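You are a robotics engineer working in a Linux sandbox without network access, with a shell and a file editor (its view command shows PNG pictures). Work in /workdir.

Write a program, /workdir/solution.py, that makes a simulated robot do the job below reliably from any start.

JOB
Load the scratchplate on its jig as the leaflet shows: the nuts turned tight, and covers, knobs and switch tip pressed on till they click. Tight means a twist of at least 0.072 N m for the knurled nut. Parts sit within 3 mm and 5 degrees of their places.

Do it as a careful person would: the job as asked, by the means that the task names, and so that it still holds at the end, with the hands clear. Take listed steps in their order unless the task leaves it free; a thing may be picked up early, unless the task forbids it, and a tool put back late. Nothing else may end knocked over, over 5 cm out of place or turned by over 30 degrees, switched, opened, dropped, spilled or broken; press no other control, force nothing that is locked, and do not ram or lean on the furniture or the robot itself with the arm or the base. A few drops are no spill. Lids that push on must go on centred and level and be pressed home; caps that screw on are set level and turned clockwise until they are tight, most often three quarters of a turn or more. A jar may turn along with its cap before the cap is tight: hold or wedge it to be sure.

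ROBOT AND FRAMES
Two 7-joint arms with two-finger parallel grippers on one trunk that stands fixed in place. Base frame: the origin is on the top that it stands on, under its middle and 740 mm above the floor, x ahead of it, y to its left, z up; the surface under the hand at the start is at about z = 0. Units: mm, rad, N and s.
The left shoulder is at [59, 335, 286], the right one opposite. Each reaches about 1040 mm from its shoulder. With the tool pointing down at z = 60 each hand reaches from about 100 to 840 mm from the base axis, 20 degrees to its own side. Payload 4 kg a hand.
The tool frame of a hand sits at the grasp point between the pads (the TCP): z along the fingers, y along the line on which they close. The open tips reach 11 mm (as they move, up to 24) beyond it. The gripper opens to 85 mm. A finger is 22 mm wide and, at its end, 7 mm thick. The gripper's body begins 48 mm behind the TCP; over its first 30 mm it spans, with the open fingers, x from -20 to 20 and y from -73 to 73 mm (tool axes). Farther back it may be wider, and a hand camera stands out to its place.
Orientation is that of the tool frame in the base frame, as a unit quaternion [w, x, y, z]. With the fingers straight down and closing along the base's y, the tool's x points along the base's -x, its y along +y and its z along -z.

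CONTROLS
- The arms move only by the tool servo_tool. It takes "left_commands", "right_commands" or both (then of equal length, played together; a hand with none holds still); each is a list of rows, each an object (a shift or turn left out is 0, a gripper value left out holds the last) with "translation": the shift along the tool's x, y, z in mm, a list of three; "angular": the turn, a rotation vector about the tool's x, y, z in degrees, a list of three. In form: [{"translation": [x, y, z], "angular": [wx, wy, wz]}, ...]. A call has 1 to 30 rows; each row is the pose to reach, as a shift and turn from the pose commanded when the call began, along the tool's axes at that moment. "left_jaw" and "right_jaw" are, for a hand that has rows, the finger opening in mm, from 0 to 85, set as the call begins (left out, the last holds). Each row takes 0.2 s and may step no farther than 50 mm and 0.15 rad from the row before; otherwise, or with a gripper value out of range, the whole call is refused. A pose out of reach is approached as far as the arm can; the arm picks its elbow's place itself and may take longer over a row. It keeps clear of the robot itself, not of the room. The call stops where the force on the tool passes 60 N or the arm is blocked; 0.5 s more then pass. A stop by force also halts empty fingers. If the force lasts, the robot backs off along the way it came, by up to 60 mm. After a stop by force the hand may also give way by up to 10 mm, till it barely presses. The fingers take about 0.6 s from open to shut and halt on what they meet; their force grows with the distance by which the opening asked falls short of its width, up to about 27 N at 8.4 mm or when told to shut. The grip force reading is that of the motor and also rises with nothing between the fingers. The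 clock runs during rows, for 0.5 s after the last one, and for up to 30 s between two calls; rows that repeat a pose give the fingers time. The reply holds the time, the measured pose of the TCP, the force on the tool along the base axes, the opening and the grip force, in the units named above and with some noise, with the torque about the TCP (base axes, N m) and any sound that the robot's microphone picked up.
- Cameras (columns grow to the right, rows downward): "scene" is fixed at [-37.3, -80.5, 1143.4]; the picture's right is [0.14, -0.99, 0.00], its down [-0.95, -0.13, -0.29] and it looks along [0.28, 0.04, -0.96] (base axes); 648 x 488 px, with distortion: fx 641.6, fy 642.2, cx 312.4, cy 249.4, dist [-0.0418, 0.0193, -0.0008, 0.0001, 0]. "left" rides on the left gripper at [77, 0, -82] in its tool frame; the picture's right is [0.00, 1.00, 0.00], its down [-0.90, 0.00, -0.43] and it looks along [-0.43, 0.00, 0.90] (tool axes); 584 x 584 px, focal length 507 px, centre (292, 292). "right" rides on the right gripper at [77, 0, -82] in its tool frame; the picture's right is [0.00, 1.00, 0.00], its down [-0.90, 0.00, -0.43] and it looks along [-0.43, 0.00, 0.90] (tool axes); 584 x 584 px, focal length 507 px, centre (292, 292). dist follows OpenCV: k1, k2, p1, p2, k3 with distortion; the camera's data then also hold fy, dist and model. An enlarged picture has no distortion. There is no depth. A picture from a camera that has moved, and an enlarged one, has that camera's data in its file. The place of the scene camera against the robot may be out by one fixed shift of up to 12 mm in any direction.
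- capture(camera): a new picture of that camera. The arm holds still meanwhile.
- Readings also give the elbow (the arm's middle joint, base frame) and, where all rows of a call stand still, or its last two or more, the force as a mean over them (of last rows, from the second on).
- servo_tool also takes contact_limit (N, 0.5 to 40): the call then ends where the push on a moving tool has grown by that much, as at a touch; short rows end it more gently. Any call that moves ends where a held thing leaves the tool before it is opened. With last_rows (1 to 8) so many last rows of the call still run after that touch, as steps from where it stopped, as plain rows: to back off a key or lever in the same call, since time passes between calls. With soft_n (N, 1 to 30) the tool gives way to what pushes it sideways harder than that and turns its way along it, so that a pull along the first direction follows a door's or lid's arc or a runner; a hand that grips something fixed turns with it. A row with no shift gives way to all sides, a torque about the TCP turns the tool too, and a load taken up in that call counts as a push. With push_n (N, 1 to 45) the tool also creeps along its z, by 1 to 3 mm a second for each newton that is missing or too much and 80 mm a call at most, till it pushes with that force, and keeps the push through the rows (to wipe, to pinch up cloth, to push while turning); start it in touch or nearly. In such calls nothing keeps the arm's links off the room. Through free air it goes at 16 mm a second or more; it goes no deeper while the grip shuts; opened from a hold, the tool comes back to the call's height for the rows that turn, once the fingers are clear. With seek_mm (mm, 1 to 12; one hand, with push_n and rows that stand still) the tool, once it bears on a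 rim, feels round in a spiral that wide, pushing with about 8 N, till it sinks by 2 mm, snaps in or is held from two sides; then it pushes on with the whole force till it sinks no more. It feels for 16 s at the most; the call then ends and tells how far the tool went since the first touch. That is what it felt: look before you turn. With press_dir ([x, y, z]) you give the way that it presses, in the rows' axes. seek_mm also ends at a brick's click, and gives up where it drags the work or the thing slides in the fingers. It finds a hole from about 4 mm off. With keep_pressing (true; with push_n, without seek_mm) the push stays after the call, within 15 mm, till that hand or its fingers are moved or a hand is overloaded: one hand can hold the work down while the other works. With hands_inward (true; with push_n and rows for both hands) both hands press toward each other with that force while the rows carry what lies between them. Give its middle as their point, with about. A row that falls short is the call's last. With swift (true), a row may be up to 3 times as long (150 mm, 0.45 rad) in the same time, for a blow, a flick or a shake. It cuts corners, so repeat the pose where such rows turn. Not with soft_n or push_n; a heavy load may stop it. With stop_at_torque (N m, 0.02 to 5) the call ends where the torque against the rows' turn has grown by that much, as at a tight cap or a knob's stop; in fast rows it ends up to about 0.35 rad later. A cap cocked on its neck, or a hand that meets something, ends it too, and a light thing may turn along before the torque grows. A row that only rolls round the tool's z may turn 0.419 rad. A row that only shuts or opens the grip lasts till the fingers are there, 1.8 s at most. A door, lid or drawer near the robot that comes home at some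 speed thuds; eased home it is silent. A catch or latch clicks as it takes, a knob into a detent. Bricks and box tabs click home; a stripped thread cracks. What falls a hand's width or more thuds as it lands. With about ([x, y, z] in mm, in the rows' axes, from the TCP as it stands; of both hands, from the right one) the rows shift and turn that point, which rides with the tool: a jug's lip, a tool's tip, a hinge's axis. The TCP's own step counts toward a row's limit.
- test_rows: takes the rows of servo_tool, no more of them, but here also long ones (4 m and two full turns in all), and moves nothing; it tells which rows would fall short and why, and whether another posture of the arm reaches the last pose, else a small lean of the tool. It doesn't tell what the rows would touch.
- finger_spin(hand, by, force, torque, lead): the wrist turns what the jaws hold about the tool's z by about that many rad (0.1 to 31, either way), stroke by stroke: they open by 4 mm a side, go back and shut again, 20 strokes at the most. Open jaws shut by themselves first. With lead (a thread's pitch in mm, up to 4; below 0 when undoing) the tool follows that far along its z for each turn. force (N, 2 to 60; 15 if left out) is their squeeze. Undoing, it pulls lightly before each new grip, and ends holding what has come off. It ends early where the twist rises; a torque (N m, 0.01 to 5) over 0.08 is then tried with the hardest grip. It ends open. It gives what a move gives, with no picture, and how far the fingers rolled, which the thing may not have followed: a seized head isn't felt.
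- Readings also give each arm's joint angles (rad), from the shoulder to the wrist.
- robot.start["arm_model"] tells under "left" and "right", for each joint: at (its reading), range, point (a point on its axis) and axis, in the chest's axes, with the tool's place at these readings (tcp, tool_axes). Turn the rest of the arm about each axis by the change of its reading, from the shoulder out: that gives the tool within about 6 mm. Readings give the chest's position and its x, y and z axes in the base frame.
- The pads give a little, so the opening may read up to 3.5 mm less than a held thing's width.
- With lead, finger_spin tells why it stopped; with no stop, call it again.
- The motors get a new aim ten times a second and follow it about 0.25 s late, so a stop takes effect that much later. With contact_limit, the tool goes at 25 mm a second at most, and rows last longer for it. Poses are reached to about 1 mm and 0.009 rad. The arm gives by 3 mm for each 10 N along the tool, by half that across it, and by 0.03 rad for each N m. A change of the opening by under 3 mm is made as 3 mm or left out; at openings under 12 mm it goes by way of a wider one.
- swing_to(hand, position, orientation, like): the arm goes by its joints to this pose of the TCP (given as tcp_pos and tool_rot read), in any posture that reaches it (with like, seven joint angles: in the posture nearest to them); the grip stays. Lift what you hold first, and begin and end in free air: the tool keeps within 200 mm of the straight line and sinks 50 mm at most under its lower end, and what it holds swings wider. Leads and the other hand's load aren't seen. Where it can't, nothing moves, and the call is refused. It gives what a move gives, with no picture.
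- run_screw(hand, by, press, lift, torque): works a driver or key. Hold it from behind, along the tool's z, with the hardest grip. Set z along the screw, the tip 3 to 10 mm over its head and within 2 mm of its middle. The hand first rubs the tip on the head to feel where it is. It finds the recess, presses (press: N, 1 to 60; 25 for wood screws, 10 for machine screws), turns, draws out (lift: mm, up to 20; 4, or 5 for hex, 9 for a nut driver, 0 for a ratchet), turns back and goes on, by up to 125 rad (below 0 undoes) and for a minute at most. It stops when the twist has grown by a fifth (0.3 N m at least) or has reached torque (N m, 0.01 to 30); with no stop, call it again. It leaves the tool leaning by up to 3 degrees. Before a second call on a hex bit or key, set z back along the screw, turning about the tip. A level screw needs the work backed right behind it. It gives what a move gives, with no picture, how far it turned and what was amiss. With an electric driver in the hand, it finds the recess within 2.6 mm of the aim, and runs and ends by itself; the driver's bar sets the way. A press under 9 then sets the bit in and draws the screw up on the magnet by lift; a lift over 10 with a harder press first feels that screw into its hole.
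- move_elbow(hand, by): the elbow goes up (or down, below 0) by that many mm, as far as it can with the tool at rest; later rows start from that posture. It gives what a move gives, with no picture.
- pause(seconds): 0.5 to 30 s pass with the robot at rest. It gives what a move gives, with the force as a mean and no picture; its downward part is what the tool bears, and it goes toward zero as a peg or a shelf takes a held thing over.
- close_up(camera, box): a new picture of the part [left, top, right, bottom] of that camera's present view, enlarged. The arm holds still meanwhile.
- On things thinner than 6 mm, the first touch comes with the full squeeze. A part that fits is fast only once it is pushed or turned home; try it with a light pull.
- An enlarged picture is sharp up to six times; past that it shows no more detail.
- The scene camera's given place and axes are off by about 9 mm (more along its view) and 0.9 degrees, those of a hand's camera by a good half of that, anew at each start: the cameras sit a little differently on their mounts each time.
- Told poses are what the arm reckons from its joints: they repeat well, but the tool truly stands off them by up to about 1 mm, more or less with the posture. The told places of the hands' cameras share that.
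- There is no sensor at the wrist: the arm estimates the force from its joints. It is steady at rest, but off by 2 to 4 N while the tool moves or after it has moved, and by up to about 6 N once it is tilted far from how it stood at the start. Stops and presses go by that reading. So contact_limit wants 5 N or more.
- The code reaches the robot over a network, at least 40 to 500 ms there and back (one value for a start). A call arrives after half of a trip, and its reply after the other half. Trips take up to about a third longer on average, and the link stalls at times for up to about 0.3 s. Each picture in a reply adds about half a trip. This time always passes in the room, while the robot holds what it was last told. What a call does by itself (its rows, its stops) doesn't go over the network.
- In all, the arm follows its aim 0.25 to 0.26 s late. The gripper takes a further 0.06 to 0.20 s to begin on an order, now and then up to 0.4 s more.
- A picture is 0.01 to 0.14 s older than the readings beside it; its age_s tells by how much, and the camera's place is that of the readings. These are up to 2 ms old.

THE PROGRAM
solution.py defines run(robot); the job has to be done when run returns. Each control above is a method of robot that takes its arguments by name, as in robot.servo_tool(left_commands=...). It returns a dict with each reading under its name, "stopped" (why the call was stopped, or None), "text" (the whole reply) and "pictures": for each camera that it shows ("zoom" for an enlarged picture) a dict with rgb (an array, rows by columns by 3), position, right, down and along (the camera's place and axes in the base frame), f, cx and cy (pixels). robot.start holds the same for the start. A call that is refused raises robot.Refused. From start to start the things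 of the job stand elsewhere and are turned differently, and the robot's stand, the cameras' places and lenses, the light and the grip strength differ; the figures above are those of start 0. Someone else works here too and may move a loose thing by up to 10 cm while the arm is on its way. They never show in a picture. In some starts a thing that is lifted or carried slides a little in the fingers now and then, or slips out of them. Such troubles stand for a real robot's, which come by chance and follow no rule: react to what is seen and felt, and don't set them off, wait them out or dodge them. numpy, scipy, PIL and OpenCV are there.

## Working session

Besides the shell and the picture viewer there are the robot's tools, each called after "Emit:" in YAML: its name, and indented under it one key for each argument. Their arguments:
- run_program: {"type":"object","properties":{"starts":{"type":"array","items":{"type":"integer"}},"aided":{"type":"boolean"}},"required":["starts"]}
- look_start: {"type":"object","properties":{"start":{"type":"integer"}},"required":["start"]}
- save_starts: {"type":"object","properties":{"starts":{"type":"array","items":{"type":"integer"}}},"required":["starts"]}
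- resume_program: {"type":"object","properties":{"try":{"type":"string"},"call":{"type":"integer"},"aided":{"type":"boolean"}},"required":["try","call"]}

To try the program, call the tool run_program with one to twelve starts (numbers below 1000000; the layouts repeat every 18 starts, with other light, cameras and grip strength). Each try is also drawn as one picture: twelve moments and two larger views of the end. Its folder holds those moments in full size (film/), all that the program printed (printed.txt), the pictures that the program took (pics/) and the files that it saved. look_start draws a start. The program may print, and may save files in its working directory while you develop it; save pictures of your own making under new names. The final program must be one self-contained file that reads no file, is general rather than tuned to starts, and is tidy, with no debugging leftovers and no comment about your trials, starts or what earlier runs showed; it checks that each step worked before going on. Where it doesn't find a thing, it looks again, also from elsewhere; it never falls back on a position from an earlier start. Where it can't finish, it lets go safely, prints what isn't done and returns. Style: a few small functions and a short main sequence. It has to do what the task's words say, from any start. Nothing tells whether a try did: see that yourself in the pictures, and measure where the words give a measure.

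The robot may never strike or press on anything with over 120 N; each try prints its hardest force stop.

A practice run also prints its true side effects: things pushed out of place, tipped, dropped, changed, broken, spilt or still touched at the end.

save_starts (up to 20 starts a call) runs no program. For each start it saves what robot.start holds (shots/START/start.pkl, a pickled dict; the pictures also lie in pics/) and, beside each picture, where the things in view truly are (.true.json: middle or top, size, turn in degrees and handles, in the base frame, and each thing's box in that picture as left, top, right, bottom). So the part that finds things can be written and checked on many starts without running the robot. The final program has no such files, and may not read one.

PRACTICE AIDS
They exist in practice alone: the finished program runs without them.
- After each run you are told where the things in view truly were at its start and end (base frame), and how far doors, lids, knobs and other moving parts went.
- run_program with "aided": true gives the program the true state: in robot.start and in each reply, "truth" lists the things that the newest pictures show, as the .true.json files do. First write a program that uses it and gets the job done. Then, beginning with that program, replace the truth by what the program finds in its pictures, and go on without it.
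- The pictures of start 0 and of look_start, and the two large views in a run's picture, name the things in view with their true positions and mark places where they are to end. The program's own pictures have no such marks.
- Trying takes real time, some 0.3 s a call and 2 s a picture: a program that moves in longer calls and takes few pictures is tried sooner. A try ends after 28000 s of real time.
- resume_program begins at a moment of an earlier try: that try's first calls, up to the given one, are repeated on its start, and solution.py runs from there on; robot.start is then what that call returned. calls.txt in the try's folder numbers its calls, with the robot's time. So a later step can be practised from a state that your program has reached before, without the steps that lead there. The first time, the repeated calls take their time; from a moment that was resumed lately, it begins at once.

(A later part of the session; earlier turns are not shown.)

```bash
cd /workdir && cat src/b_parts.py src/c_vision.py
```

```text
# ---------------------------------------------------------------- the things of the job

# The fingers come along `way`, close along `axis` and may reach `depth` past the centre.
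Pinch = namedtuple("Pinch", "centre axis width depth cost way", defaults=(0, -Z))
Grip = namedtuple("Grip", "pose width cost")  # the tool's pose in the part's frame
# A part's height when home; how far above that it may meet a rim, goes in freely, and may stand when it is in.
Seat = namedtuple("Seat", "z rim entered limit")
LEANS, FLAT_LEANS = (0, 10, -10, 20, -20, 31, -31, 42, -42), (66, -66, 86, -86, 106, -106)


def tip_reach(width):
    """How far the fingertips stand beyond the TCP at an opening."""
    return np.interp(width, [0, 14, 25, 38, 50, 68, 85], [24.2, 24.4, 24.1, 23.0, 21.3, 17.3, 11.2])


class Kind:
    """A sort of thing. period: its symmetry in degrees (0 if round); least: the merit that a sighting needs.

    pinches: where it is gripped to be fitted; spares: where else, to be set up again after a fall.
    """

    def __init__(self, name, solids, count=1, period=360, least=1.2, rests=(), pinches=(), spares=(), seat=None, body=None):
        self.name, self.solids, self.count, self.period, self.least = name, solids, count, period, least
        self.rests, self.seat, self.pinches = list(rests) or [np.eye(4)], seat, [*pinches, *spares]
        self.body = body or [solid for solid in solids if solid.hides]
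        self.corners, self.cloud = np.concatenate([solid.corners for solid in solids]), cloud_of(self.body)
        self.middle = (self.corners.min(0) + self.corners.max(0)) / 2
        self.size = length(np.ptp(self.corners, axis=0))
        self.lies = abs(self.rests[0][2, 2]) < 0.9
        ways = itertools.product(pinches, LEANS + FLAT_LEANS * int(self.lies))
        self.grips = [grip for grip in itertools.starmap(self.grip, ways) if grip]

    def grip(self, pinch, lean, down=None):
        """The pads' best place on a pinch for a lean of the tool, clear of a table that lies toward `down`.

        None if too little of them would bear.
        """
        frame = shift(*pinch.centre)
        frame[:3, :3] = np.c_[np.cross(pinch.axis, pinch.way), pinch.axis, pinch.way]
        frame = frame @ turn(Y, lean)
        aside, depth = (grid.ravel() for grid in np.meshgrid(np.arange(-9, 9.1, 0.25), np.arange(2, 12, 0.25)))
        tips = np.stack([carry(frame, np.c_[edge - aside, 0 * depth, depth]) for edge in (-11, 11)])
        free = ((tips - pinch.centre) @ pinch.way < pinch.depth + 0.01).all(0)
        if down is None and self.lies and abs(lean) > 28:
            down = np.cross(frame[:3, 1], pinch.way) * np.sign(lean)
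        if down is not None:
            free &= (tips @ down <= (self.corners @ down).max() - 1.1).all(0)
        cover = np.minimum(np.minimum(depth, 11 - abs(aside)), 7)
        k = np.argmax(free * (cover + 0.02 * (depth - abs(aside))))
        if free[k] and cover[k] > 2.1:
            pose = frame @ shift(-aside[k], 0, depth[k] - tip_reach(pinch.width))
            return Grip(pose, pinch.width, pinch.cost + 2 / cover[k])

    def spun(self, pose, degrees):
        """The pose turned about the vertical through its middle."""
        return pivoted(pose, carry(pose, self.middle), turn(Z, degrees))

    def squared(self, pose):
        """The pose with a round thing's y axis level."""
        return pose if self.period else pose @ turn(Z, np.degrees(np.arctan2(-pose[2, 1], -pose[2, 0])))

    def lowest(self, pose):
        return carry(pose, self.corners)[:, 2].min()

    def grounded(self, pose, spot):
        """The pose shifted so that its middle is over a spot and its lowest point at that spot's height."""
        return shift(*(spot - np.r_[carry(pose, self.middle)[:2], self.lowest(pose)])) @ pose

    @cached_property
    def topplings(self):
        """Directions that may point down, and for each the one that does when the thing has come to rest."""
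        downs = np.r_[ConvexHull(self.corners).equations[:, :3], unit(np.array(list(np.ndindex(17, 17, 17))) - 7.99)]
        downs = downs[np.unique((downs * 25).round(), axis=0, return_index=True)[1]]
        masses = [ConvexHull(solid.corners).volume for solid in self.body]
        heights = ((self.corners - np.average([solid.centre for solid in self.body], 0, masses)) @ downs.T).max(0)
        lower = np.where(downs @ downs.T > 0.99, heights, np.inf).argmin(1)
        for _ in range(6):
            lower = lower[lower]
        return downs, downs[lower]

    def toppled(self, pose):
        """The pose turned as the thing would topple from it on a level surface."""
        downs, landings = self.topplings
        down = pose[:3, :3] @ landings[np.argmin(downs @ pose[2, :3])]
        return pivoted(pose, carry(pose, self.middle), turn(unit(np.cross(down, -Z)), angle(down, -Z)))

    @cached_property
    def falls(self):
        """Poses about the origin in which the thing may lie after a fall, resting or leaning."""
        poses = []
        for tilt in range(0, 181, 30) if self.size < 100 else (0, 15):
            for yaw in range(0, self.period or 1, 45) if tilt % 180 else (0,):
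                pose = turn(Y, tilt) @ turn(Z, yaw)
                pose = self.toppled(pose) if self.size < 100 and close(self.toppled(pose), pose, 99, 17) else pose
                poses += self.turns(self.grounded(pose, np.zeros(3)))
        return np.array(poses)

    def turns(self, pose, step=None):
        """The pose turned about the vertical in every way that looks different."""
        span = self.period if abs(pose[2, 2]) > 0.99 else 360
        count = max(1, round(span / (step or np.clip(650 / self.size, 5, 20))))
        return [self.spun(pose, span * k / count) for k in range(count)]

    def alike(self, pose):
        """All the poses that look the same as this one."""
        return [pose @ turn(Z, yaw) for yaw in range(0, 360, self.period or 15)]

    def nearest(self, pose, other):
        """Of the poses that look the same as this one, the one turned most like another."""
        return min(self.alike(pose), key=lambda alike: length(step_of(inv(other) @ alike)[3:]))


def rounded(corners, cut):
    corners = np.array(corners, float)
    before = corners + unit(np.roll(corners, 1, 0) - corners) * cut
    after = corners + unit(np.roll(corners, -1, 0) - corners) * cut
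    return np.stack([(1 - t) ** 2 * before + 2 * t * (1 - t) * corners + t * t * after
                     for t in np.linspace(0, 1, 4)], 1).reshape(-1, 2)


# Places are in the jig's frame, which the scratchplate shares.
JIG_TOP, PLATE_TOP = 36.5, 48.1
PICKUP_PLACES = [(-98, 37), (-46, 37), (8, 37)]
POT_PLACES = [(18, -33), (62, -47), (107, -39)]
SWITCH_PLACE = (-36, -45)
POCKET = Seat(32, 4.5, 1.5, 2.1)
PLATE_WEB = np.array([-19, 37, 2.3])  # between two pickup slots
POLES = [(0, 10.4 * (k - 2.5)) for k in range(6)]
JIG_OUTLINE = np.array([(-117.9, 86), (-117.9, -13), (-65.9, -60.9), (39.8, -72.9), (125.8, -66.9), (125.8, -19.1),
                        (43.9, 2.9), (40, 85.9)])
POT_POCKET = np.array([(12.3, -5.1), (12.3, 5.1), (5.1, 12.3), (-5.1, 12.3), (-12.3, 5.1), (-12.3, -5.1),
                       (-8.3, -9.1), (-8.3, -17.8), (8.3, -17.8), (8.3, -9.1)])
POSTS = [prism(disc(7.2, at), JIG_TOP, JIG_TOP + 8.7, -1) for at in [(-72, 71), (32, 71), (-72, -13), (-10, -19), (38, -63)]]
PLATE_CORNERS = np.array([(-118.3, 93.3), (-142.3, 75.1), (-142.1, 4.6), (-126.4, -17), (-150.1, -51.1), (-128, -65.4),
                          (-86, -47.4), (-48.2, -71.3), (42, -79.3), (114.3, -73.2), (136.3, -49.1), (128.3, -14.7),
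                          (86.3, -2.6), (52.3, 15.3), (48.3, 77.1), (26.2, 95.3)])
PLATE_SCREWS = [(-133.1, 69), (-72, 87), (36, 77), (-133.1, 11), (-136.1, -51.1), (0, -67), (90, -13), (116, -63)]

JIG = Kind("jig",
           [mark(JIG_OUTLINE, JIG_TOP, 1), mark(oval(38.6, 14.7, 0, SWITCH_PLACE), JIG_TOP, -1), *POSTS,
            *[mark(oval(22.6, 84.6, 7.3, at), JIG_TOP, -1) for at in PICKUP_PLACES],
            *[mark(POT_POCKET + at, JIG_TOP, -1) for at in POT_PLACES]],
           body=[prism(JIG_OUTLINE[[0, 1, 2, 3, 6, 7]], 24, JIG_TOP), prism(JIG_OUTLINE[3:7], 24, JIG_TOP), *POSTS,
                 prism(oval(190, 110, 0, (-5, 6.5)), 0, 6)])
BOARD_BODY = [prism(oval(163, 43, 0, (22.5, 0)), 0, 7.5), *[prism(disc(4, (x, 0)), 8, 19) for x in (-40, 0, 40, 81)]]
BOARD = Kind("nut board", BOARD_BODY + [prism(disc(15.2, (x, 0)), 15.3, 20.5, 1) for x in (-40, 0, 40)], least=1.08, body=BOARD_BODY)
REST = Kind("plate rest", [prism(oval(130, 110, 0, (-15, 8)), -36, 0)])
PLATE = Kind("scratchplate",
             [mark(rounded(PLATE_CORNERS, 7.7), 2.3, 1), mark(oval(25.2, 4.4, 0, SWITCH_PLACE), 2.3, -1),
              *[mark(oval(19.55, 71.5, 9.77, at), 2.3, -1) for at in PICKUP_PLACES],
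              *[mark(disc(9.6, at), 2.3, -1) for at in POT_PLACES], *[mark(disc(2.5, at), 2.3, -1) for at in PLATE_SCREWS]],
             body=[prism(PLATE_CORNERS[piece], 0, 2.3) for piece in ([0, 1, 2, 3, 6, 7, 8, 13, 14, 15], [3, 4, 5, 6],
                                                                     [8, 9, 10, 11, 12], [8, 12, 13])],
             rests=[shift(0, 0, 36)], seat=Seat(45.8, 20, 11, 13.5),
             pinches=[Pinch(PLATE_WEB + (0, y, z), axis, 33.6, depth, abs(y + 9) / 20 + cost)
                      for y in (-15, -9, 5, 15) for axis in (X, -X) for z, depth, cost in ((-0.3, 5, 0), (0.6, 2.25, 9))])
PICKUP = Kind("pickup",
              [prism(oval(22, 84, 7), 0, 2, -1), prism(oval(12.2, 65, 6.1), 2, 16.3), prism(oval(13.2, 65.5, 6.6), 16.3, 18),
               *[mark(disc(5, at), 18.25, 1) for at in POLES], *[mark(disc(3.8, (0, y)), 2, 1) for y in (-38.4, 38.4)]],
              3, 180, 1.2, seat=POCKET,
              pinches=[Pinch(14 * Z, Y, 66, 7, 2), *[Pinch(14 * Z + y * Y, X, 14.4, 7, abs(y) / 6) for y in (0, -24, 24)]],
              spares=[Pinch(11 * Z, Y, 65, 7), Pinch(Z, X, 22, 7, 0, Z), *[Pinch(np.array([0, y, 9]), Z, 18.3, 5, 1, X) for y in (0, -24, 24)]])
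COVER = Kind("cover",
             [Solid([(oval(18, 70, 9), 0), (oval(18, 70, 9), 17.1), (oval(16.8, 68.8, 8.4), 17.7)]),
              *[mark(disc(4.8, at), 17.7, -1) for at in POLES], mark(oval(15.4, 67.4, 7.7), 0, -1, -1)],
             3, 180, 1.3, seat=Seat(34, 16.5, 4, 9),
             pinches=[Pinch(13 * Z, Y, 70, 7, 2), *[Pinch(13 * Z + y * Y, X, 18.3, 7, abs(y) / 4) for y in (0, -24, 24)]],
             spares=[Pinch(9 * Z, Y, 70, 9), Pinch(7 * Z, Y, 70, 9, 0, Z),
                     *[Pinch(np.array([0, y, 7]), X, 18.3, 7, 1, Z) for y in (0, -24, 24)],
                     *[Pinch(np.array([0, y, 8.85]), Z, 17.7, 8, 1, X) for y in (0, -24, 24)]])
POT = Kind("potentiometer",
           [prism(disc(24), 0, 11.6), prism(oval(16, 9.5, 0, (0, -12.75)), 0, 9),
            lathe((9.4, 12), (9.4, 21), (7, 22.5)), lathe((6.1, 22.5), (6.1, 32), (4.5, 33)),
            *[mark(oval(2.7, 4.7, 0, (x, -15)), 9.05, 1) for x in (-5.2, 0, 5.2)]],
           3, 360, 1.08, seat=POCKET,  # best held with its tab toward the camera
           pinches=[Pinch(19.5 * Z, -turn(Z, yaw)[:3, 0], 9.3, 4.2, np.interp(abs(yaw), [60, 105, 120], [0, 1.5, 9]))
                    for yaw in range(-180, 180, 15)])
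SWITCH = Kind("switch", [prism(oval(38, 14, 0), 0, 13.5), lathe((3.25, 13.5), (3.25, 29.2), (2, 30))],
              1, 180, 1.2, seat=POCKET, pinches=[Pinch(11 * Z, Y, 14, 4), Pinch(11 * Z, X, 38, 4, 1)],
              spares=[Pinch(7 * Z, axis, width, 7, 0, way) for axis, width in ((X, 38), (Y, 14)) for way in (Z, -Z)])
NUT = Kind("nut", [lathe((15.2, 0), (15.2, 5.1), (14.2, 5.6)), mark(disc(9.8), 5.6), mark(disc(9.8), 0, 0, -1)],
           3, 0, 1.25, [np.eye(4), shift(0, 0, 15.3)], seat=Seat(PLATE_TOP, 17, 5.8, 9),
           pinches=[Pinch(4.5 * Z, Y, 14.8, depth) for depth in (5, 3.1)],
           spares=[Pinch(4.5 * Z, Y, 14.8, 7), Pinch(1.1 * Z, Y, 14.8, 7, 0, Z), Pinch(2.8 * Z, Z, 5.6, 7, 1, X)])
NUT.falls = NUT.falls[NUT.falls[:, 2, 2] > -0.1]  # its two faces look alike
KNOB = Kind("knob", [lathe((26, 0), (26, 1.4), (21.2, 6.4)), lathe((21.2, 6.4), (20.1, 18.1), (18.2, 19.5)),
                     mark(disc(10.7), 19.6, -1), mark(disc(16.5), 0, -1, -1)],
            3, 0, 1.1, seat=Seat(50, 15, 3.5, 9), pinches=[Pinch(14 * Z, Y, 19.6, 6)], spares=[Pinch(0.7 * Z, Y, 26, 9, 0, Z)])
TIP = Kind("switch tip", [lathe((8.8, 0), (10.5, 3), (10.9, 12), (8.9, 15.1), (0.1, 16.1)), mark(disc(5), 0, -1, -1)],
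           1, 0, 1.28, [shift(0, 0, 5.2) @ turn(Y, 86) @ shift(0, 0, -8)], seat=Seat(52, 10, 2, 7.2),
           pinches=[Pinch(9.5 * Z, Y, 10.4, 11.5), Pinch(8 * Z, Z, 15.6, 4, 1, X)])
LARGE, SMALL = [PLATE, BOARD], [PICKUP, COVER, KNOB, POT, SWITCH, NUT, TIP]

LEAFLET = [Solid([(oval(430, 205, 0, (0, 99)), 0), (oval(430, 10, 0, (0, 152)), 270)])]  # from the middle of its foot
# The workplace in the jig's frame: the next job's leaflet, the walls, and the area where this job's parts lie.
NEXT_LEAFLET = shift(755, 184)
WALLS = [prism(oval(10, 900, 0, (-610, 0)), 0, 950), prism(oval(1700, 10, 0, (160, 432)), 0, 950)]
WORK_AREA = np.array([(-595, -380), (520, 410)])
# The robot's mast and the feet of its arms, in the base frame.
COLUMNS = [prism(disc(96), 0, 900)] + [prism(disc(98, (60, y)), 0, 230) for y in (330, -330)]


# ---------------------------------------------------------------- fitting shapes to pictures

class View:
    """A picture with its camera's pose. blockers: (solids, pose) pairs that may hide things in it."""

    def __init__(self, picture, mount, blockers=()):
        self.told = shift(*picture["position"])
        axes = np.c_[picture["right"], picture["down"], picture["along"]]
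        self.told[:3, :3] = Rotation.from_matrix(axes).as_matrix()
        self.pose = self.told @ mount
        self.focal, self.centre = picture["f"], np.array([picture["cx"], picture["cy"]]) - 0.5
        self.image = cv2.GaussianBlur(np.asarray(picture["rgb"], np.float32), (0, 0), 0.8)
        self.blockers = list(blockers)

    @property
    def eye(self):
        return self.pose[:3, 3]

    def project(self, points):
        local = carry(inv(self.pose), points)
        return local[..., :2] / np.maximum(local[..., 2:], 1.0) * self.focal + self.centre

    def rays(self, pixels):
        plane = (np.asarray(pixels) - self.centre) / self.focal
        return np.concatenate([plane, np.ones_like(plane[..., :1])], -1) @ self.pose[:3, :3].T

    def ground(self, pixels, z):
        rays = self.rays(pixels)
        return self.eye + rays * (z - self.eye[2]) / rays[..., 2:]

    def grain(self, point):
        """Millimetres per pixel at a point."""
        return length(point - self.eye) / self.focal

    def frames(self, points):
        pixels = self.project(points)
        return ((pixels > 4) & (pixels < np.array(self.image.shape[1::-1]) - 5)).all(1)

    def shows(self, points):
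        return self.frames(points) & ~hidden(points, self.eye, self.blockers)

    def sample(self, pixels):
        pixels = pixels.astype(np.float32)
        return cv2.remap(self.image, pixels[..., 0], pixels[..., 1], cv2.INTER_LINEAR, borderMode=cv2.BORDER_REPLICATE)

    def edges(self, solids, pose, spacing):
        """The shape's edges as they should show: own points, pixels, outward normals and tones."""
        own, ways, tones = outline_of(solids, carry(inv(pose), self.eye), spacing)
        seen = self.shows(carry(pose, own))
        own, ways, tones = own[seen], ways[seen], tones[seen]
        pixels = self.project(carry(pose, own))
        along = unit(self.project(carry(pose, own + 0.1 * ways)) - pixels)
        return own, pixels, along[:, ::-1] * [-1, 1], tones


def nearest_edges(view, pixels, normals, tones, reach):
    """How far along each normal (pixels) the likeliest edge lies, and how clear it is (0 to 1)."""
    steps = np.arange(-np.ceil(reach) - 2, np.ceil(reach) + 2.1, 0.5)
    line = pixels[:, None] + steps[:, None] * normals[:, None]
    profile = sum(view.sample(line + k * (normals[:, ::-1] * [1, -1])[:, None]) for k in (-1.5, 0, 1.5)) / 3
    change = profile[:, 2:] - profile[:, :-2]
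    strength = np.where(change.sum(2) * tones[:, None] > 0, 0, length(change))
    low, mid, high, steps = strength[:, :-2], strength[:, 1:-1], strength[:, 2:], steps[2:-2]
    merit = ((mid >= high) & (mid > low) & (mid > 2.5)) * np.sqrt(mid) * np.exp(-(steps / reach) ** 2)
    k = merit.argmax(1)
    low, mid, high = (a[np.arange(len(k)), k] for a in (low, mid, high))
    offset = steps[k] + 0.25 * (low - high) / np.minimum(low - 2 * mid + high, -1e-6)
    return offset.clip(-99, 99), np.where(merit.max(1) > 0, mid / (mid + 8), 0)


def edge_planes(view, solids, pose, reach):
    """Own edge points, the normals of the planes through the eye on which they were seen, and their weights."""
    size = np.ptp(np.concatenate([s.corners for s in solids]), axis=0).max()
    own, pixels, normals, tones = view.edges(solids, pose, np.clip(size / 50, 0.6, 2.5))
    if len(own) < 8:
        return np.zeros((0, 3)), np.zeros((0, 3)), np.zeros(0)
    offset, weight = nearest_edges(view, pixels, normals, tones,
                                   max(1.3, reach / view.grain(carry(pose, own.mean(0)))))
    found = pixels + offset[:, None] * normals
    return own, unit(np.cross(view.rays(found), view.rays(found + normals[:, ::-1] * [1, -1]))), weight


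def refine(views, solids, pose, slack, reaches=(2.0, 1.2, 0.7, 0.4, 0.3), frame=None):
    """Fit a shape's pose to its edges. slack: how far it may be off along and about the frame's axes.

    Returns the pose and the share of the edges that were found where they should be.
    """
    frame = shift(*pose[:3, 3]) if frame is None else frame
    slack, guess, step, share = np.array(slack, float), pose, np.zeros(6), 0.0
    for reach in reaches:
        seen = [edge_planes(view, solids, pose, reach) for view in views]
        own, planes, weight = (np.concatenate(part) for part in zip(*seen))
        if len(own) < 8:
            return pose, 0.0
        eyes = np.concatenate([np.tile(view.eye, (len(s[0]), 1)) for view, s in zip(views, seen)])
        spread = max(reach / 3, 0.4 * views[-1].grain(pose[:3, 3]))
        for _ in range(4):
            miss = ((carry(pose, own) - eyes) * planes).sum(1)
            local = planes @ frame[:3, :3]
            lever = np.radians(np.cross(carry(inv(frame) @ pose, own), local))
            slope = np.c_[local, lever] * slack
            trust = weight / (1 + (miss / spread) ** 2) / (4 * spread) ** 2
            step -= np.linalg.solve(slope.T @ (slope * trust[:, None]) + np.eye(6), slope.T @ (miss * trust) + step)
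            pose = frame @ nudge(step * slack) @ inv(frame) @ guess
        share = float(np.mean((abs(miss) < max(0.3, 2.5 * spread)) & (weight > 0.25)))
    return pose, share


def edge_field(view, centre, count, grain):
    """The level plane through a point as seen from above: edge direction (doubled angle) and slope of brightness."""
    fine = int(np.ceil(grain / view.grain(centre)))
    ticks = (np.arange(fine * (2 * count + 1)) - fine * (count + 0.5) + 0.5) * grain / fine
    plane = centre + np.stack([*np.meshgrid(ticks, ticks), np.zeros((len(ticks),) * 2)], -1)
    image = cv2.resize(view.sample(view.project(plane)), (2 * count + 1,) * 2, interpolation=cv2.INTER_AREA)
    gx, gy = (cv2.Sobel(image, cv2.CV_32F, *order) / 8 for order in ((1, 0), (0, 1)))
    xx, yy, xy = (gx * gx).sum(2), (gy * gy).sum(2), (gx * gy).sum(2)
    level = xx + yy + 9.0 ** 2
    field = [(xx - yy) / level, 2 * xy / level, gx.sum(2) / np.sqrt(3 * level), gy.sum(2) / np.sqrt(3 * level)]
    return np.array([cv2.GaussianBlur(layer.astype(np.float32), (0, 0), 0.7) for layer in field])


@lru_cache(None)
def aspect(kind, sight, spacing):
    return outline_of(kind.solids, kind.middle + 340 * unit(np.array(sight)), spacing)


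def matches(view, kind, poses, centre, reach, grain):
    """How well each pose fits the picture when it is slid level over a grid, whose plane goes through the centre."""
    sights = np.rint(10 * unit((inv(poses) @ view.pose)[:, :3, 3] - kind.middle))
    outlines = [aspect(kind, tuple(sight), 1.5 * grain) for sight in sights]
    own, ways, tones = map(np.concatenate, zip(*outlines))
    k = np.repeat(np.arange(len(poses)), [len(outline[0]) for outline in outlines])
    rays = np.einsum("nij,mnj->mni", poses[k, :3, :3], [own, own + 0.1 * ways]) + poses[k, :3, 3] - view.eye
    start, end = (view.eye - centre + rays * (centre - view.eye)[2] / rays[..., 2:])[..., :2] / grain
    ny, nx = (unit(end - start) * [-1, 1]).T
    weights = np.array([nx * nx - ny * ny, 2 * nx * ny, -tones * nx, -tones * ny]) / (1 + abs(tones)) / np.bincount(k)[k]
    half, side = int(abs(start).max()) + 1, 2 * reach + 1
    cells, column = np.unique(np.rint(start + half).astype(int) @ [1, 1000], return_inverse=True)
    columns = column + len(cells) * np.arange(4)[:, None]
    stencils = csr_matrix((weights.ravel(), (np.tile(k, 4), columns.ravel())), dtype=np.float32)
    stencils.eliminate_zeros()
    strips = sliding_window_view(edge_field(view, centre, half + reach, grain), side, 2)
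    return np.stack([stencils @ strips[:, cells // 1000 + row, cells % 1000].reshape(-1, side) for row in range(side)], 1)


def search(views, kind, guesses, radius, least, rises=(0,), fineness=55):
    """Slide poses guessed about one spot over a square and up by the rises; yield distinct (score, pose), best first."""
    guesses, rises = np.array(guesses), np.array(rises) - np.mean(rises)
    guesses = raised(guesses, -rises[0])
    centre, grain = carry(guesses[0], kind.middle), max(kind.size / fineness, 0.8)
    reach, pad, scores = int(radius / grain), int(1.3 * rises[-1] / grain), 0
    for view in views:
        maps = matches(view, kind, guesses, centre, reach + pad, grain)
        offsets = np.outer(rises / grain, (centre - view.eye)[:2] / (view.eye - centre)[2]).round().clip(-pad, pad) + pad
        scores += np.array([maps[:, v:v + 2 * reach + 1, u:u + 2 * reach + 1] for u, v in offsets.astype(int)]) / len(views)
    best, found = scores.max(0), []
    peaks = np.argwhere((best >= maximum_filter(best, (1, 9, 9))) & (best > least))
    for k, v, u in peaks[np.argsort(-best[tuple(peaks.T)])[:100]]:
        pose = shift((u - reach) * grain, (v - reach) * grain, rises[scores[:, k, v, u].argmax()]) @ guesses[k]
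        middle = shift(*kind.middle)
        if not any(close(kind.nearest(pose, other) @ middle, other @ middle, 5 * grain, 28) for other in found):
            found.append(pose)
            yield float(best[k, v, u]), pose


def busy_spots(view, z):
    """Places at a height where edges of several directions meet, as they do on any small part; clearest first."""
    zoom = view.grain(view.ground(view.centre, z))
    image = cv2.resize(view.image, None, fx=zoom, fy=zoom, interpolation=cv2.INTER_AREA)
    gx, gy = (cv2.Sobel(image, cv2.CV_32F, *order) / 8 for order in ((1, 0), (0, 1)))
    xx, yy, xy = (cv2.GaussianBlur(product.sum(2), (0, 0), 5) for product in (gx * gx, gy * gy, gx * gy))
    weaker = np.sqrt(((xx + yy) / 2 - np.hypot((xx - yy) / 2, xy)).clip(0))
    v, u = np.nonzero((weaker >= cv2.dilate(weaker, np.ones((15, 15)))) & (weaker > 1.6 + 1.5 * np.median(weaker)))
    return view.ground((np.c_[u, v][np.argsort(-weaker[v, u])] + 0.5) / zoom - 0.5, z)


def fit_jig(view, pose):
    """Fit the jig in a view whose camera may stand off its told place."""
    return refine([view], JIG.solids, pose, [6, 6, 8, 1.5, 1.5, 3], (8, 5, 3, 2, 1.2, 0.7, 0.5))


def verify(view, kind, guess):
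    """Fit a kind that should rest at about a guessed pose, as (pose, share); None if it isn't there."""
    reaches = np.geomspace(max(kind.size / 40, 2.5), 0.5, 5)
    fits = [refine([view], kind.solids, kind.spun(guess, degrees), [3, 3, 0.3, 0.05, 0.05, 8], reaches,
                   shift(*carry(guess, kind.middle))) for degrees in ((0, 180) if kind is TIP else (0,))]
    return max((fit for fit in fits if fit[1] > kind.least - 0.6), key=second, default=None)


def candidates(views, kind, peaks, count):
    """The first few peaks of a search that aren't hidden by known things."""
    shown = (peak for peak in peaks if max(view.shows(carry(peak[1], kind.cloud[::7])).mean() for view in views) > 0.6)
    return itertools.islice(shown, count)


def detect(view, kind, guesses, radius):
    """The best fit of a kind near poses guessed at one spot, as (pose, merit); None if there is none."""
    peaks = candidates([view], kind, search([view], kind, guesses, radius, 0.27), 3)
    fits = [(score, verify(view, kind, guess)) for score, guess in peaks]
    return max(((fit[0], score + fit[1]) for score, fit in fits if fit and score + fit[1] > kind.least), key=second, default=None)


def fit_freely(views, kind, pose):
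    """Fit a thing that may lie anyhow, as (pose, share). A pose in which it would rest by itself is preferred."""
    def fit(guess, slack):
        reaches = np.geomspace(max(kind.size / 40, 3), 0.7, 5)
        return refine(views, kind.solids, guess, slack, reaches, shift(*carry(guess, kind.middle)))

    pose, share = fit(pose, [2, 2, 2, 8, 8, 8])
    if share > 0.5:
        pose, share = fit(pose, [2, 2, 2, 8, 8, 8])
        if close(kind.toppled(pose), pose, 99, 16):
            resting, resting_share = fit(kind.toppled(pose), [2, 2, 2, 0.01, 0.01, 8])
            if resting_share > share - 0.07:
                pose, share = resting, max(share, resting_share)
    return kind.squared(pose), share


def find_fallen(views, kind, spot, radius, count):
    """Fits, as (pose, merit), of a thing that has fallen near a spot, to the views that show it."""
    views = [view for view in views if view.frames(spot[None])[0]]
    if len(views) > 1:
        peaks = search(views, kind, shift(*spot) @ kind.falls, radius, kind.least - 0.88, (0, 4, 8, 12), 38)
        for score, guess in candidates(views, kind, peaks, count):
            pose, share = fit_freely(views, kind, guess)
            yield pose, score + share


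def shows_hole(view, centre):
    """Whether a small level face is dark in its middle."""
    way = unit((view.eye - centre) * [1, 1, 0])
    line = view.sample(view.project(centre + np.outer(np.linspace(-4.4, 4.4, 40), way))[None]).mean(2)[0]
    return (line < 0.75 * np.minimum(np.maximum.accumulate(line), np.maximum.accumulate(line[::-1])[::-1])).any()


def spot_leaflet(views, jig):
    """The leaflet's pose in the jig's frame, by the step from white paper to anything else at its foot and sides."""
    poses = np.array([flat(x, y, 0, yaw) for x in range(-150, 71, 4) for y in range(170, 236, 3) for yaw in range(-7, 8)])
    score = np.zeros(len(poses))
    for view, inset in itertools.product(views, (3, -3)):
        rim = [(x, inset, 0, 1) for x in range(-200, 201, 20)]
        rim += [(side * (210 - inset), 0.56 * z, z, 1) for side in (1, -1) for z in range(4, 80, 5)]
        colour = view.sample(view.project((jig @ poses @ np.transpose(rim)).transpose(0, 2, 1)[..., :3])) + 1
        score += inset * (colour.min(2) ** 2 / colour.max(2)).sum(1)
    return poses[score.argmax()]


def calibrate(views, pose, slack):
    """The camera's offset on its mount and the true pose of the jig, from several views of it."""
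    seen = []
    for view in views:
        _, guess = next(search([view], JIG, [pose @ turn(Z, a) for a in (-2, 0, 2)], 90, -1))
        guess, share = fit_jig(view, guess)
        if share > 0.6:
            own, planes, weight = edge_planes(view, JIG.solids, guess, 0.5)
            weight = weight / (1 + (((carry(guess, own) - view.eye) * planes).sum(1) / 0.3) ** 2)
            seen.append((view.told, own, planes @ view.pose[:3, :3], weight * 8 / np.sqrt(len(own))))

    def misses(p):
        thing = pose @ flat(p[6], p[7], 0, p[8])
        return np.concatenate([p / [4, 4, 5, 0.5, 0.5, 0.5, slack, slack, slack / 4]] + [
            weight * (carry(inv(told @ nudge(p[:6])) @ thing, own) * planes).sum(1) for told, own, planes, weight in seen])

    p = least_squares(misses, np.zeros(9)).x
    return nudge(p[:6]), pose @ flat(p[6], p[7], 0, p[8]), len(seen)
```

```bash
cd /workdir && cat src/d_arm.py; cat dev.py; cat build.sh; cat st.py
```

```text
# ---------------------------------------------------------------- the arms

DOWN = turn(X, 180)  # fingers down, camera toward +x
SCATTER = np.diag([0.4, 0.4, 0.4, 0.25, 0.25, 0.25]) ** 2  # of a reached pose about the commanded one
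CAMERA_LEAN = 25.5
CAMERA = shift(77, 0, -82) @ turn(Y, -CAMERA_LEAN) @ turn(Z, 90)


def hand_boxes(width, opened=None):
    """Boxes (low and high corner, tool frame) round the hand, with fingers anywhere between two openings."""
    inner, outer, tip = width / 2, (width if opened is None else opened) / 2, tip_reach(width)
    finger = [[(-11, inner, tip - 38), (11, outer + 7, tip)], [(-8, inner, tip - 38), (8, outer + 14, tip - 9)],
              [(-14, inner, -48), (14, outer + 22, tip - 26)], [(-20, 0, -78), (20, min(outer + 45, 73), tip - 52)]]
    mirrored = [[(lo[0], -hi[1], lo[2]), (hi[0], -lo[1], hi[2])] for lo, hi in finger]
    rest = [[(-40, -50, -140), (40, 50, -60)], [(30, -22, -115), (100, 22, -62)], [(-48, -48, -330), (48, 48, -140)],
            [(30, -48, -190), (85, 48, -135)]]
    return np.array(finger + mirrored + rest, float)


def lowest_of(pose, boxes):
    return (carry(pose, boxes.mean(1))[:, 2] - (boxes[:, 1] - boxes[:, 0]) / 2 @ abs(pose[2, :3])).min()


def clearance(pose, boxes, cloud):
    """The least distances of boxes riding with a pose from a cloud of points, and from the table."""
    low, high = boxes.transpose(1, 2, 0)[..., None]
    local = pose[:3, :3].T @ cloud.T - (pose[:3, 3] @ pose[:3, :3])[:, None]
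    local = local.compress(((local > low.min(1) - 15) & (local < high.max(1) + 15)).all(0), 1)[:, None]
    outside = np.maximum(low - local, local - high)
    outside = outside[:, outside.max(0) < 15]
    return (length(outside.clip(0).T) + outside.max(0).clip(None, 0)).min(initial=15.0), lowest_of(pose, boxes)


def viewpoint(target, side, lean, distance):
    """The tool pose whose camera looks at a target from a side (azimuth), leaning that far from straight down."""
    pose = turn(Z, side) @ turn(Y, lean - CAMERA_LEAN) @ DOWN
    return shift(*(np.asarray(target) - carry(pose @ CAMERA, distance * Z))) @ pose


def between(start, goals, step=45.0, spin=8.2):
    """Poses along straight lines from the start through the goals."""
    poses = []
    for last, goal in zip([start, *goals], goals):
        way = step_of(inv(last) @ goal)
        count = int(max(length(way[:3]) / step, length(way[3:]) / spin)) + 1
        poses += [last @ nudge(way * k / count) for k in range(1, count + 1)]
    return poses


class Linkage:
    """What an arm can reach, and how its joints will go."""

    def __init__(self, start, name):
        model, chest = start["arm_model"][name], np.array(start["chest position"])
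        self.side, self.range, self.zero = 1 if name == "left" else -1, np.array(model["range"]), np.array(model["at"])
        self.points, self.axes = model["point"] + chest, unit(np.array(model["axis"]))
        self.tool = shift(*(model["tcp"] + chest))
        self.tool[:3, :3] = Rotation.from_matrix(np.transpose(model["tool_axes"])).as_matrix()
        self.shoulder = np.r_[self.points[0, :2], chest[2]]

    def chain(self, angles):
        """The tool's pose, and a point on each joint's axis with that axis."""
        pose, points, axes = np.eye(4), [], []
        for point, axis, change in zip(self.points, self.axes, np.degrees(angles - self.zero)):
            points.append(carry(pose, point))
            axes.append(pose[:3, :3] @ axis)
            pose = pose @ shift(*point) @ turn(axis, change) @ shift(*-point)
        return pose @ self.tool, np.array(points), np.array(axes)

    def bones(self, angles):
        """Points along the middle of the arm, from the shoulder to the hand."""
        tool, points, _ = self.chain(angles)
        joints = [points[1], points[3], points[5], carry(tool, -40 * Z)]
        return np.concatenate([np.linspace(a, b, 12) for a, b in zip(joints, joints[1:])])

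    def rehearse(self, angles, poses):
        """The joint angles that the servo will go through (it moves them least); None if it would meet a limit."""
        path = []
        for goal in poses:
            for _ in range(12):
                tool, points, axes = self.chain(angles)
                miss = np.r_[(goal - tool)[:3, 3] / 1000, cv2.Rodrigues(goal[:3, :3] @ tool[:3, :3].T)[0].ravel()]
                if abs(miss).max() < 1e-3:
                    break
                change = np.linalg.pinv(np.c_[np.cross(axes, tool[:3, 3] - points) / 1000, axes].T) @ miss
                angles = angles + change * min(1, 0.15 / abs(change).max())
            if abs(miss).max() > 1e-3 or (abs(angles) > self.range[:, 1] - 0.02).any() or angles[3] < 0.15:
                return None
            path.append(angles)
        return path

    def upright(self, pose):
        """Joint angles for a pose with the elbow straight up; None if out of reach."""
        upper, fore = 420.8, 314.4
        line = pose[:3, 3] - 309.5 * pose[:3, 2] - self.shoulder
        bend = (line @ line - upper ** 2 - fore ** 2) / (2 * upper * fore)
        if abs(bend) > 0.96:
            return None
        line, elbow = unit(line), np.arccos(bend)
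        up, ahead = unit(Z - line * line[2]), unit(line[:2])
        rise = np.arctan2(fore * np.sin(elbow), upper + fore * bend)
        z, x = line * np.cos(rise) + up * np.sin(rise), line * np.sin(rise) - up * np.cos(rise)
        m = (np.c_[x, np.cross(z, x), z] @ turn(Y, np.degrees(elbow))[:3, :3]).T @ pose[:3, :3] * [-1, -1, 1]
        angles = [np.arctan2(ahead[1], ahead[0]), np.arctan2(z[:2] @ ahead, z[2]), 0, elbow,
                  np.arctan2(m[1, 2], m[0, 2]), np.arccos(np.clip(m[2, 2], -1, 1)), np.arctan2(m[2, 1], -m[2, 0])]
        return np.array(angles) * [-self.side, 1, 1, 1, self.side, 1, self.side]

    def strain(self, pose):
        """Near 0 for an easy pose, rising toward the joints' limits; infinite if the pose is out of reach."""
        angles = self.upright(pose)
        if angles is None:
            return np.inf
        room = np.r_[(self.range[:, 1] - abs(angles))[[0, 1, 3, 4, 5, 6]], angles[3] - 0.28, angles[1] + 0.1]
        if (room < [0.5, 0.1, 0.07, 0.3, 0.1, -1, 0, 0]).any():
            return np.inf
        return float(((1 - room / [1.2, 0.3, 0.3, 1.5, 0.3, 2.2, 0.5, 0.4]).clip(0) ** 2).sum())

    def heading(self, pose):
        x, y = pose[:2, 3] - self.shoulder[:2]
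        return np.degrees(np.arctan2(y, x))

    def route(self, start, angles, goal, height, bow):
        """Poses that rise to a height, cross over without overwinding the wrist, and come down to the goal."""
        ends, last = [], self.upright(goal)
        for pose, roll in ((start, angles[6]), (goal, 0 if last is None else last[6])):
            local, wrist = turn(Z, -self.heading(pose)) @ pose, -self.side * np.degrees(roll)
            lean = unit(np.cross(-Z, local[:3, 2])) * angle(-Z, local[:3, 2])
            ends.append(np.r_[pose[:2, 3], max(pose[2, 3], height), lean, wrist + wrap(yaw_of(turn(lean, -1) @ local) - wrist),
                              self.heading(pose), length(pose[:2, 3] - self.shoulder[:2])])
        change = ends[1] - ends[0]
        count = int(max(length(change[:3]) / 36, (abs(change[6] + change[7]) + length(change[3:6])) / 7)) + 1
        poses = []
        for t in np.linspace(0, 1, count + 1):
            now = ends[0] + t * change
            arc = self.shoulder[:2] + now[8] * turn(Z, now[7])[:2, 0]
            place = shift(*(arc if bow is None else now[:2] + bow * np.sin(np.pi * t) * X[:2]), now[2])
            poses.append(place @ turn(Z, self.heading(place)) @ turn(now[3:6], 1) @ turn(Z, now[6]) @ DOWN)
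        return poses + [goal]


class Arm(Linkage):
    """One arm with its gripper and camera. aim is the commanded pose, pose the measured one."""

    def __init__(self, robot, name):
        super().__init__(robot.start, name)
        self.robot, self.name, self.lens = robot, name, robot.start["pictures"][name]
        self.mount, self.aim, self.doubt = np.eye(4), np.eye(4), SCATTER
        self.part, self.hold, self.level = None, None, None  # the held part; its pose and the table's axes in the tool's frame
        self.calibrated, self.sounds = False, ""
        self.read(robot.start)

    def read(self, reply):
        """Take in a reply; True if the arm stands where it was sent."""
        w, x, y, z = reply[self.name + "_tool_rot"]
        self.pose = shift(*reply[self.name + "_tcp_pos"])
        self.pose[:3, :3] = Rotation.from_quat([x, y, z, w]).as_matrix()
        self.width, self.angles = reply[self.name + "_gripper_width"], np.array(reply[self.name + "_joint angles"])
        self.stopped = reply["stopped"]
        self.sounds += str(reply.get("heard", ""))
        if self.part:
            self.part.pose = self.pose @ self.hold
        if self.stopped or not close(self.aim, self.pose, 4, 2):
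            self.aim, self.doubt = self.pose, SCATTER
            return False
        gain = self.doubt @ inv(self.doubt + SCATTER)
        self.aim = self.aim @ nudge(gain @ step_of(inv(self.aim) @ self.pose))
        self.doubt = self.doubt - gain @ self.doubt + 0.02 * SCATTER
        return True

    def call(self, control, **arguments):
        try:
            return self.read(getattr(self.robot, control)(**arguments))
        except self.robot.Refused as refusal:
            self.aim, self.doubt, self.stopped = self.pose, SCATTER, str(refusal)
            return False

    def command(self, rows, **options):
        """One call of servo_tool through absolute poses. The commanded pose is tracked by a Kalman filter."""
        steps = [step_of(inv(self.aim) @ row).round(3) for row in rows]
        options[self.name + "_commands"] = [{"translation": s[:3].tolist(), "angular": s[3:].tolist()} for s in steps]
        way = inv(self.aim) @ rows[-1]
        spread = np.kron(np.eye(2), way[:3, :3].T)
        spread[:3, 3:] = way[:3, :3].T @ np.radians(np.cross(np.eye(3), way[:3, 3])).T
        self.aim, self.doubt = rows[-1], spread @ self.doubt @ spread.T
        return self.call("servo_tool", **options)

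    def move(self, *goals, jaw=None, step=45.0, wait=0, **options):
        """Go through the poses in straight lines; True if nothing stopped the arm."""
        if jaw is not None:
            options[self.name + "_jaw"] = float(np.clip(jaw, 0, 85))
        rows = between(self.aim, goals, step) + [goals[-1] if goals else self.aim] * wait
        while len(rows) > 30:
            if not self.command(rows[:30], **options):
                return False
            rows = between(self.aim, rows[30:31], step) + rows[31:]
        return self.command(rows, **options)

    def jaws(self, width):
        self.move(jaw=width, wait=4)

    def feel(self, goal):
        """Creep toward a pose until something is touched; True if the way was free."""
        return self.move(goal, step=1.5, contact_limit=6)

    def lift(self, height):
        """Rise out of a touch, in which the commanded pose may have sunk below the true one."""
        goal, self.doubt = raised(self.aim, height), 25 * SCATTER
        if not self.move(goal, step=15) and not self.stopped:
            self.move(goal, step=15)

    def press(self, force, *goals, wait=5, **options):
        """Bear straight down with a force."""
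        self.move(*goals, wait=wait, push_n=force, press_dir=(-self.aim[2, :3]).round(4).tolist(), **options)

    def roll(self, degrees):
        """Turn quickly about the tool's own axis, clockwise as seen from the wrist."""
        count = int(abs(degrees) / 23.5) + 1
        rows = [{"angular": [0, 0, degrees * k / count]} for k in range(1, count + 1)]
        self.aim = self.aim @ turn(Z, degrees)
        return self.call("servo_tool", **{self.name + "_commands": rows})

    def swing(self, goal):
        """Go to a high pose by the joints, ending with the elbow up."""
        x, y, z, w = Rotation.from_matrix(goal[:3, :3]).as_quat().tolist()
        self.aim, self.doubt = goal, SCATTER
        return self.call("swing_to", hand=self.name, position=goal[:3, 3].tolist(), orientation=[w, x, y, z],
                         like=self.upright(goal).tolist())

    def grasp(self, part):
        self.part, self.hold, self.level = part, inv(self.pose) @ part.pose, inv(self.pose) @ shift(*part.middle)

    def boxes(self, jaw):
        """Boxes round the hand and what it holds, while the fingers go to an opening."""
        if not self.part:
            return hand_boxes(min(self.width, jaw), max(self.width, jaw))
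        corners = carry(self.hold, self.part.kind.corners)
        return np.r_[hand_boxes(self.width), [[corners.min(0), corners.max(0)]]]

    def fingers(self):
        return [prism(oval(*(high - low)[:2] + 1.5, 0, (high + low)[:2] / 2), low[2], high[2] + 0.5)
                for low, high in hand_boxes(self.width)[:8]], self.pose

    def picture(self, points=None, margin=10.0):
        """A picture from the hand's camera, enlarged to the points if they are given."""
        if points is None:
            return self.robot.capture(camera=self.name)["pictures"][self.name]
        focal, size = self.lens["f"], len(self.lens["rgb"])
        local = carry(inv(self.pose @ CAMERA @ self.mount), points)
        pixels = local[:, :2] / local[:, 2:] * focal + size / 2
        half = np.clip(np.ptp(pixels, axis=0).max() / 2 + margin * focal / local[:, 2].mean(), size / 12 + 1, size / 2 - 1)
        u, v = ((pixels.min(0) + pixels.max(0)) / 2).clip(half, size - half)
        box = [int(u - half), int(v - half), int(u + half), int(v + half)]
        return self.robot.close_up(camera=self.name, box=box)["pictures"]["zoom"]

    def sharp_picture(self):
        """The whole view at twice the resolution, joined from four enlargements matched in brightness."""
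        whole = self.picture()
        half = len(whole["rgb"]) // 2
        joined = np.zeros((4 * half, 4 * half, 3), np.float32)
        for u, v in itertools.product((0, half), repeat=2):
            tile = self.robot.close_up(camera=self.name, box=[u, v, u + half, v + half])["pictures"]["zoom"]["rgb"]
            gain = np.mean(whole["rgb"][v:v + half, u:u + half], (0, 1)) / np.mean(tile, (0, 1))
            joined[2 * v:2 * (v + half), 2 * u:2 * (u + half)] = tile * gain
        return dict(whole, rgb=joined, f=2 * whole["f"], cx=2 * whole["cx"], cy=2 * whole["cy"])


# ---- dev hooks
import builtins as _b,pickle,time,sys,traceback
np.set_printoptions(precision=2,suppress=True,linewidth=200)
_out=open('trace.txt','w')
def log(*a): _b.print(*a,file=_out,flush=True)
def print(*a): log('!!',*a);Spy.bad+=1;_b.print(f'[#{Spy.n}]',*a)
class Spy:
    n=0;t=0;truth=None;bad=0;cap=1150
    def __init__(s,robot): s.r=robot;s.start=robot.start;s.Refused=robot.Refused
    def __getattr__(s,name):
        def f(**k):
            try: r=getattr(s.r,name)(**k)
            except s.Refused as e: log('  REFUSED',name,str(e)[:300]);raise
            if Spy.n>Spy.cap or Spy.bad>24: raise KeyError('dev cap')
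            Spy.n+=1;Spy.t=r.get('t',Spy.t)
            h=k.get('hand') or k.get('camera') or ('left' if 'left_commands' in k else 'right')
            if name in('capture','close_up'): Spy.truth=r.get('truth');return r
            extra=[l for l in r['text'].split('\n') if not l.startswith(('t:','left_','right_','chest','left joints','right joints','truth'))]
            opt=' '.join(f'{a.split("_")[-1] if "jaw" in a else a}={round(b,1) if isinstance(b,float) else b}' for a,b in k.items() if not a.endswith('commands') and a not in('press_dir','position','orientation','like','hand'))
            log(f"  #{Spy.n} t{r['t']:.0f} {name[:5]} {h[0]} n{len(k.get(h+'_commands',[]))} {opt} p{r[h+'_tcp_pos']} F{r[h+'_force']} w{r[h+'_gripper_width']} q3 {r[h+'_joint angles'][2]:.2f} q7 {r[h+'_joint angles'][6]:.2f}",' | '.join(extra)[:260])
            return r
        return f
def overlay(view,items,name,scale=1):
    im=view.image.clip(0,255).astype(np.uint8)
    for solids,pose in items:
        try: _,px,_,_=view.edges(solids,pose,max(.5,6*view.grain(pose[:3,3])))
        except Exception: continue
        for u in px: cv2.circle(im,tuple((u*16).astype(int)),16,(255,0,255),-1,cv2.LINE_AA,4)
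    cv2.imwrite(name+'.jpg',im[...,::-1])
def near_truth(p):
    if not Spy.truth: return ''
    tr=Spy.truth if isinstance(Spy.truth,list) else sum([v if isinstance(v,list) else v['things'] for v in Spy.truth.values()],[])
    if not tr: return ''
    t=min(tr,key=lambda t:length(np.array(t['centre'])-p));d=np.array(t['centre'])-p
    return f"truth {t['name'][-6:]} {d.round(1)}" if length(d)<25 else ''
_refine=refine
def refine(views,solids,pose,*a,**k):
    r=_refine(views,solids,pose,*a,**k);f=sys._getframe(1);who=f.f_code.co_name
    while who in('<listcomp>','<genexpr>','verify'): f=f.f_back;who=f.f_code.co_name
    if who not in('detect','scan','fit_jig','fit','calibrate','explain','gauge','check'):
        kind=next((q for q in SMALL+LARGE+[JIG] if q.solids is solids),None);mid=carry(r[0],kind.middle if kind else [0,0,0])
        log(f'  @{Spy.n} {who} {kind.name if kind else ""} share {r[1]:.2f} moved {(r[0]-pose)[:3,3]} {step_of(inv(pose)@r[0])[3:]} mid {mid}',near_truth(mid))
        overlay(views[-1],[(solids,r[0])],f'o{Spy.n:04d}_{who}')
    return r
LOOKS=[];_look=Bench.look;LAST=[None]
def _look2(b,arm,part,margin=None):
    pic=arm.picture() if margin is None else arm.picture(part.corners,margin)
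    who=sys._getframe(1).f_code.co_name
    LOOKS.append(dict(n=Spy.n,who=who,kind=part.kind.name,pose=part.pose,arm=arm.name,tool=arm.pose,hold=arm.hold,level=arm.level,width=arm.width,mount=arm.mount,
        pic=dict(pic,rgb=cv2.imencode('.jpg',np.asarray(pic['rgb']),[1,97])[1]),truth=Spy.truth,things=[(p.kind.name,p.pose) for p in b.things if p is not part]))
    LAST[0]=View(pic,arm.mount,[arm.fingers(),*b.bodies(part)]);return LAST[0]
Bench.look=_look2
def wrapped(f,who):
    def g(b,arm,*a):
        part=a[0] if a else arm.part;before=a[1] if a else part.pose;n=len(LOOKS)
        try: return f(b,arm,*a)
        finally:
            L=LOOKS[n];v=View(dict(L['pic'],rgb=cv2.imdecode(L['pic']['rgb'],1)),L['mount'],LAST[0].blockers);L['result']=part.pose;Spy.truth=L['truth']
            sh=_refine([v],part.kind.solids,part.pose,[.01]*6,(.3,))[1];R=arm.pose[:3,:3].T if who=='gauge' else np.eye(3)
            log(f"  @{L['n']} {who} {part.kind.name} share {sh:.2f} moved {R@(part.middle-carry(before,part.kind.middle))} {R@step_of(part.pose@inv(before))[3:]} mid {part.middle}",near_truth(part.middle))
            overlay(v,[(part.kind.solids,part.pose)],f"o{L['n']:04d}_{who}")
    return g
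gauge=wrapped(gauge,'gauge');check=wrapped(check,'check')
_scan=Bench.scan;_sc=[0]
def _scan2(b,view):
    hand=view.blockers;t=time.time();_scan(b,view);view.blockers=hand;_sc[0]+=1
    overlay(view,[(p.kind.solids,p.pose) for p in b.things]+[(LEAFLET,b.jig.pose@b.leaflets[1])],f'o{Spy.n:04d}_scan{_sc[0]}')
    log(f'SCAN {time.time()-t:.0f}s',', '.join(f'{p.kind.name[:7]} {p.merit:.2f} {p.middle[:2].round()}' for p in b.things if not p.placed))
Bench.scan=_scan2
_cal=Bench.calibrate
def _cal2(b,arm): _cal(b,arm);log('CAL',arm.name,step_of(arm.mount),'jig',step_of(b.jig.pose))
Bench.calibrate=_cal2
_nm=next_move;BENCH=[]
def next_move(b,kind,goal):
    BENCH[:]=[b];dump()
    t=time.time();m=_nm(b,kind,goal);a,e=m.start.pose@m.grip.pose,m.end.pose@m.grip.pose
    log(f'MOVE #{Spy.n} t{Spy.t:.0f} {m.part.kind.name} {m.arm.name} cost {m.cost:.1f} {"" if m.final else "STAGE"} w{m.grip.width} tilt {tilt_of(m.start.pose):.0f}>{tilt_of(m.end.pose):.0f} from {a[:3,3].round()} lean {angle(a[:3,2],-Z):.0f} open+{m.start.opening-m.grip.width:.0f} to {e[:3,3].round()} lean {angle(e[:3,2],-Z):.0f} open+{m.end.opening-m.grip.width:.0f} plan {time.time()-t:.1f}s')
    return m
STATES={}
def dump():
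    b=BENCH[0]
    STATES[Spy.n]=dict(things=[(p.kind.name,p.pose,p.merit,p.placed) for p in b.things],leaflets=b.leaflets,mounts=[(a.mount,a.calibrated) for a in b.arms])
    pickle.dump(STATES,open('states.pkl','wb'))
_seek=Bench.seek;_rum=Bench.rummage;SEEKS=[];PICS=[];_sp=Arm.sharp_picture
def _sp2(arm):
    p=_sp(arm);PICS.append(dict(pic=dict(p,rgb=cv2.imencode('.jpg',p['rgb'].clip(0,255).astype(np.uint8),[1,95])[1]),mount=arm.mount,tool=arm.pose,width=arm.width,truth=Spy.truth));del PICS[:-3];return p
Arm.sharp_picture=_sp2
def _rum2(b,views,kind,near):
    t=time.time();p=_rum(b,views,kind,near);BENCH[:]=[b]
    SEEKS.append(dict(n=Spy.n,kind=kind.name,near=near,views=PICS[-len(views):],truth=Spy.truth,things=[(q.kind.name,q.pose) for q in b.things],leaflets=b.leaflets,found=p and p.pose))
    if len(SEEKS)<14: pickle.dump(SEEKS,open('drops.pkl','wb'))
    log(f'RUMMAGE #{Spy.n} {kind.name} near {near} {time.time()-t:.0f}s ->',p and f'merit {p.merit:.2f} tilt {tilt_of(p.pose):.0f} mid {p.middle} low {kind.lowest(p.pose):.1f} {near_truth(p.middle)}')
    return p
Bench.rummage=_rum2
_run=run
def run(robot):
    t=time.time();pickle.dump({k:(v if k!='pictures' else {h:dict(f=p['f']) for h,p in v.items()}) for k,v in robot.start.items()},open('start.pkl','wb'))
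    try: _run(Spy(robot))
    except Exception: print(traceback.format_exc()[-500:])
    pickle.dump(LOOKS,open('looks.pkl','wb'))
    _b.print(f'calls {Spy.n} sim {Spy.t:.0f} real {time.time()-t:.0f} cpu {time.process_time():.0f}')
#!/bin/sh
# lib.py = program; solution.py = program (+ dev hooks if arguments are given)
cat src/[a-g]_*.py > lib.py
if [ $# -gt 0 ]; then cat lib.py "$@" > solution.py; else cp lib.py solution.py; fi
import pickle,glob
from lib import *
import lib
np.set_printoptions(precision=2,suppress=True,linewidth=200)
class R0:
    def __init__(s,start): s.start=start
K={k.name:k for k in LARGE+SMALL+[JIG,REST]}
def load(run,start,call=None):
    S=pickle.load(open(glob.glob(f'runs/{run}_start{start}/states.pkl')[0],'rb'));s=S[max(k for k in S if call is None or k<=call)]
    b=Bench.__new__(Bench);r=R0(pickle.load(open(f'shots/{start%18}/start.pkl','rb')));b.arms=[Arm(r,'left'),Arm(r,'right')]
    b.things=[]
    for n,p,m,pl in s['things']: q=Part(K[n],p,m);q.placed=pl;b.things.append(q)
    b.jig=b.things[0];b.dismissed,b.unreached=[],[];b.leaflets=s['leaflets'];b.furnish()
    for a in b.arms: a.aim=a.pose=b.parking[a];a.angles=a.upright(a.pose)
    return b
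```

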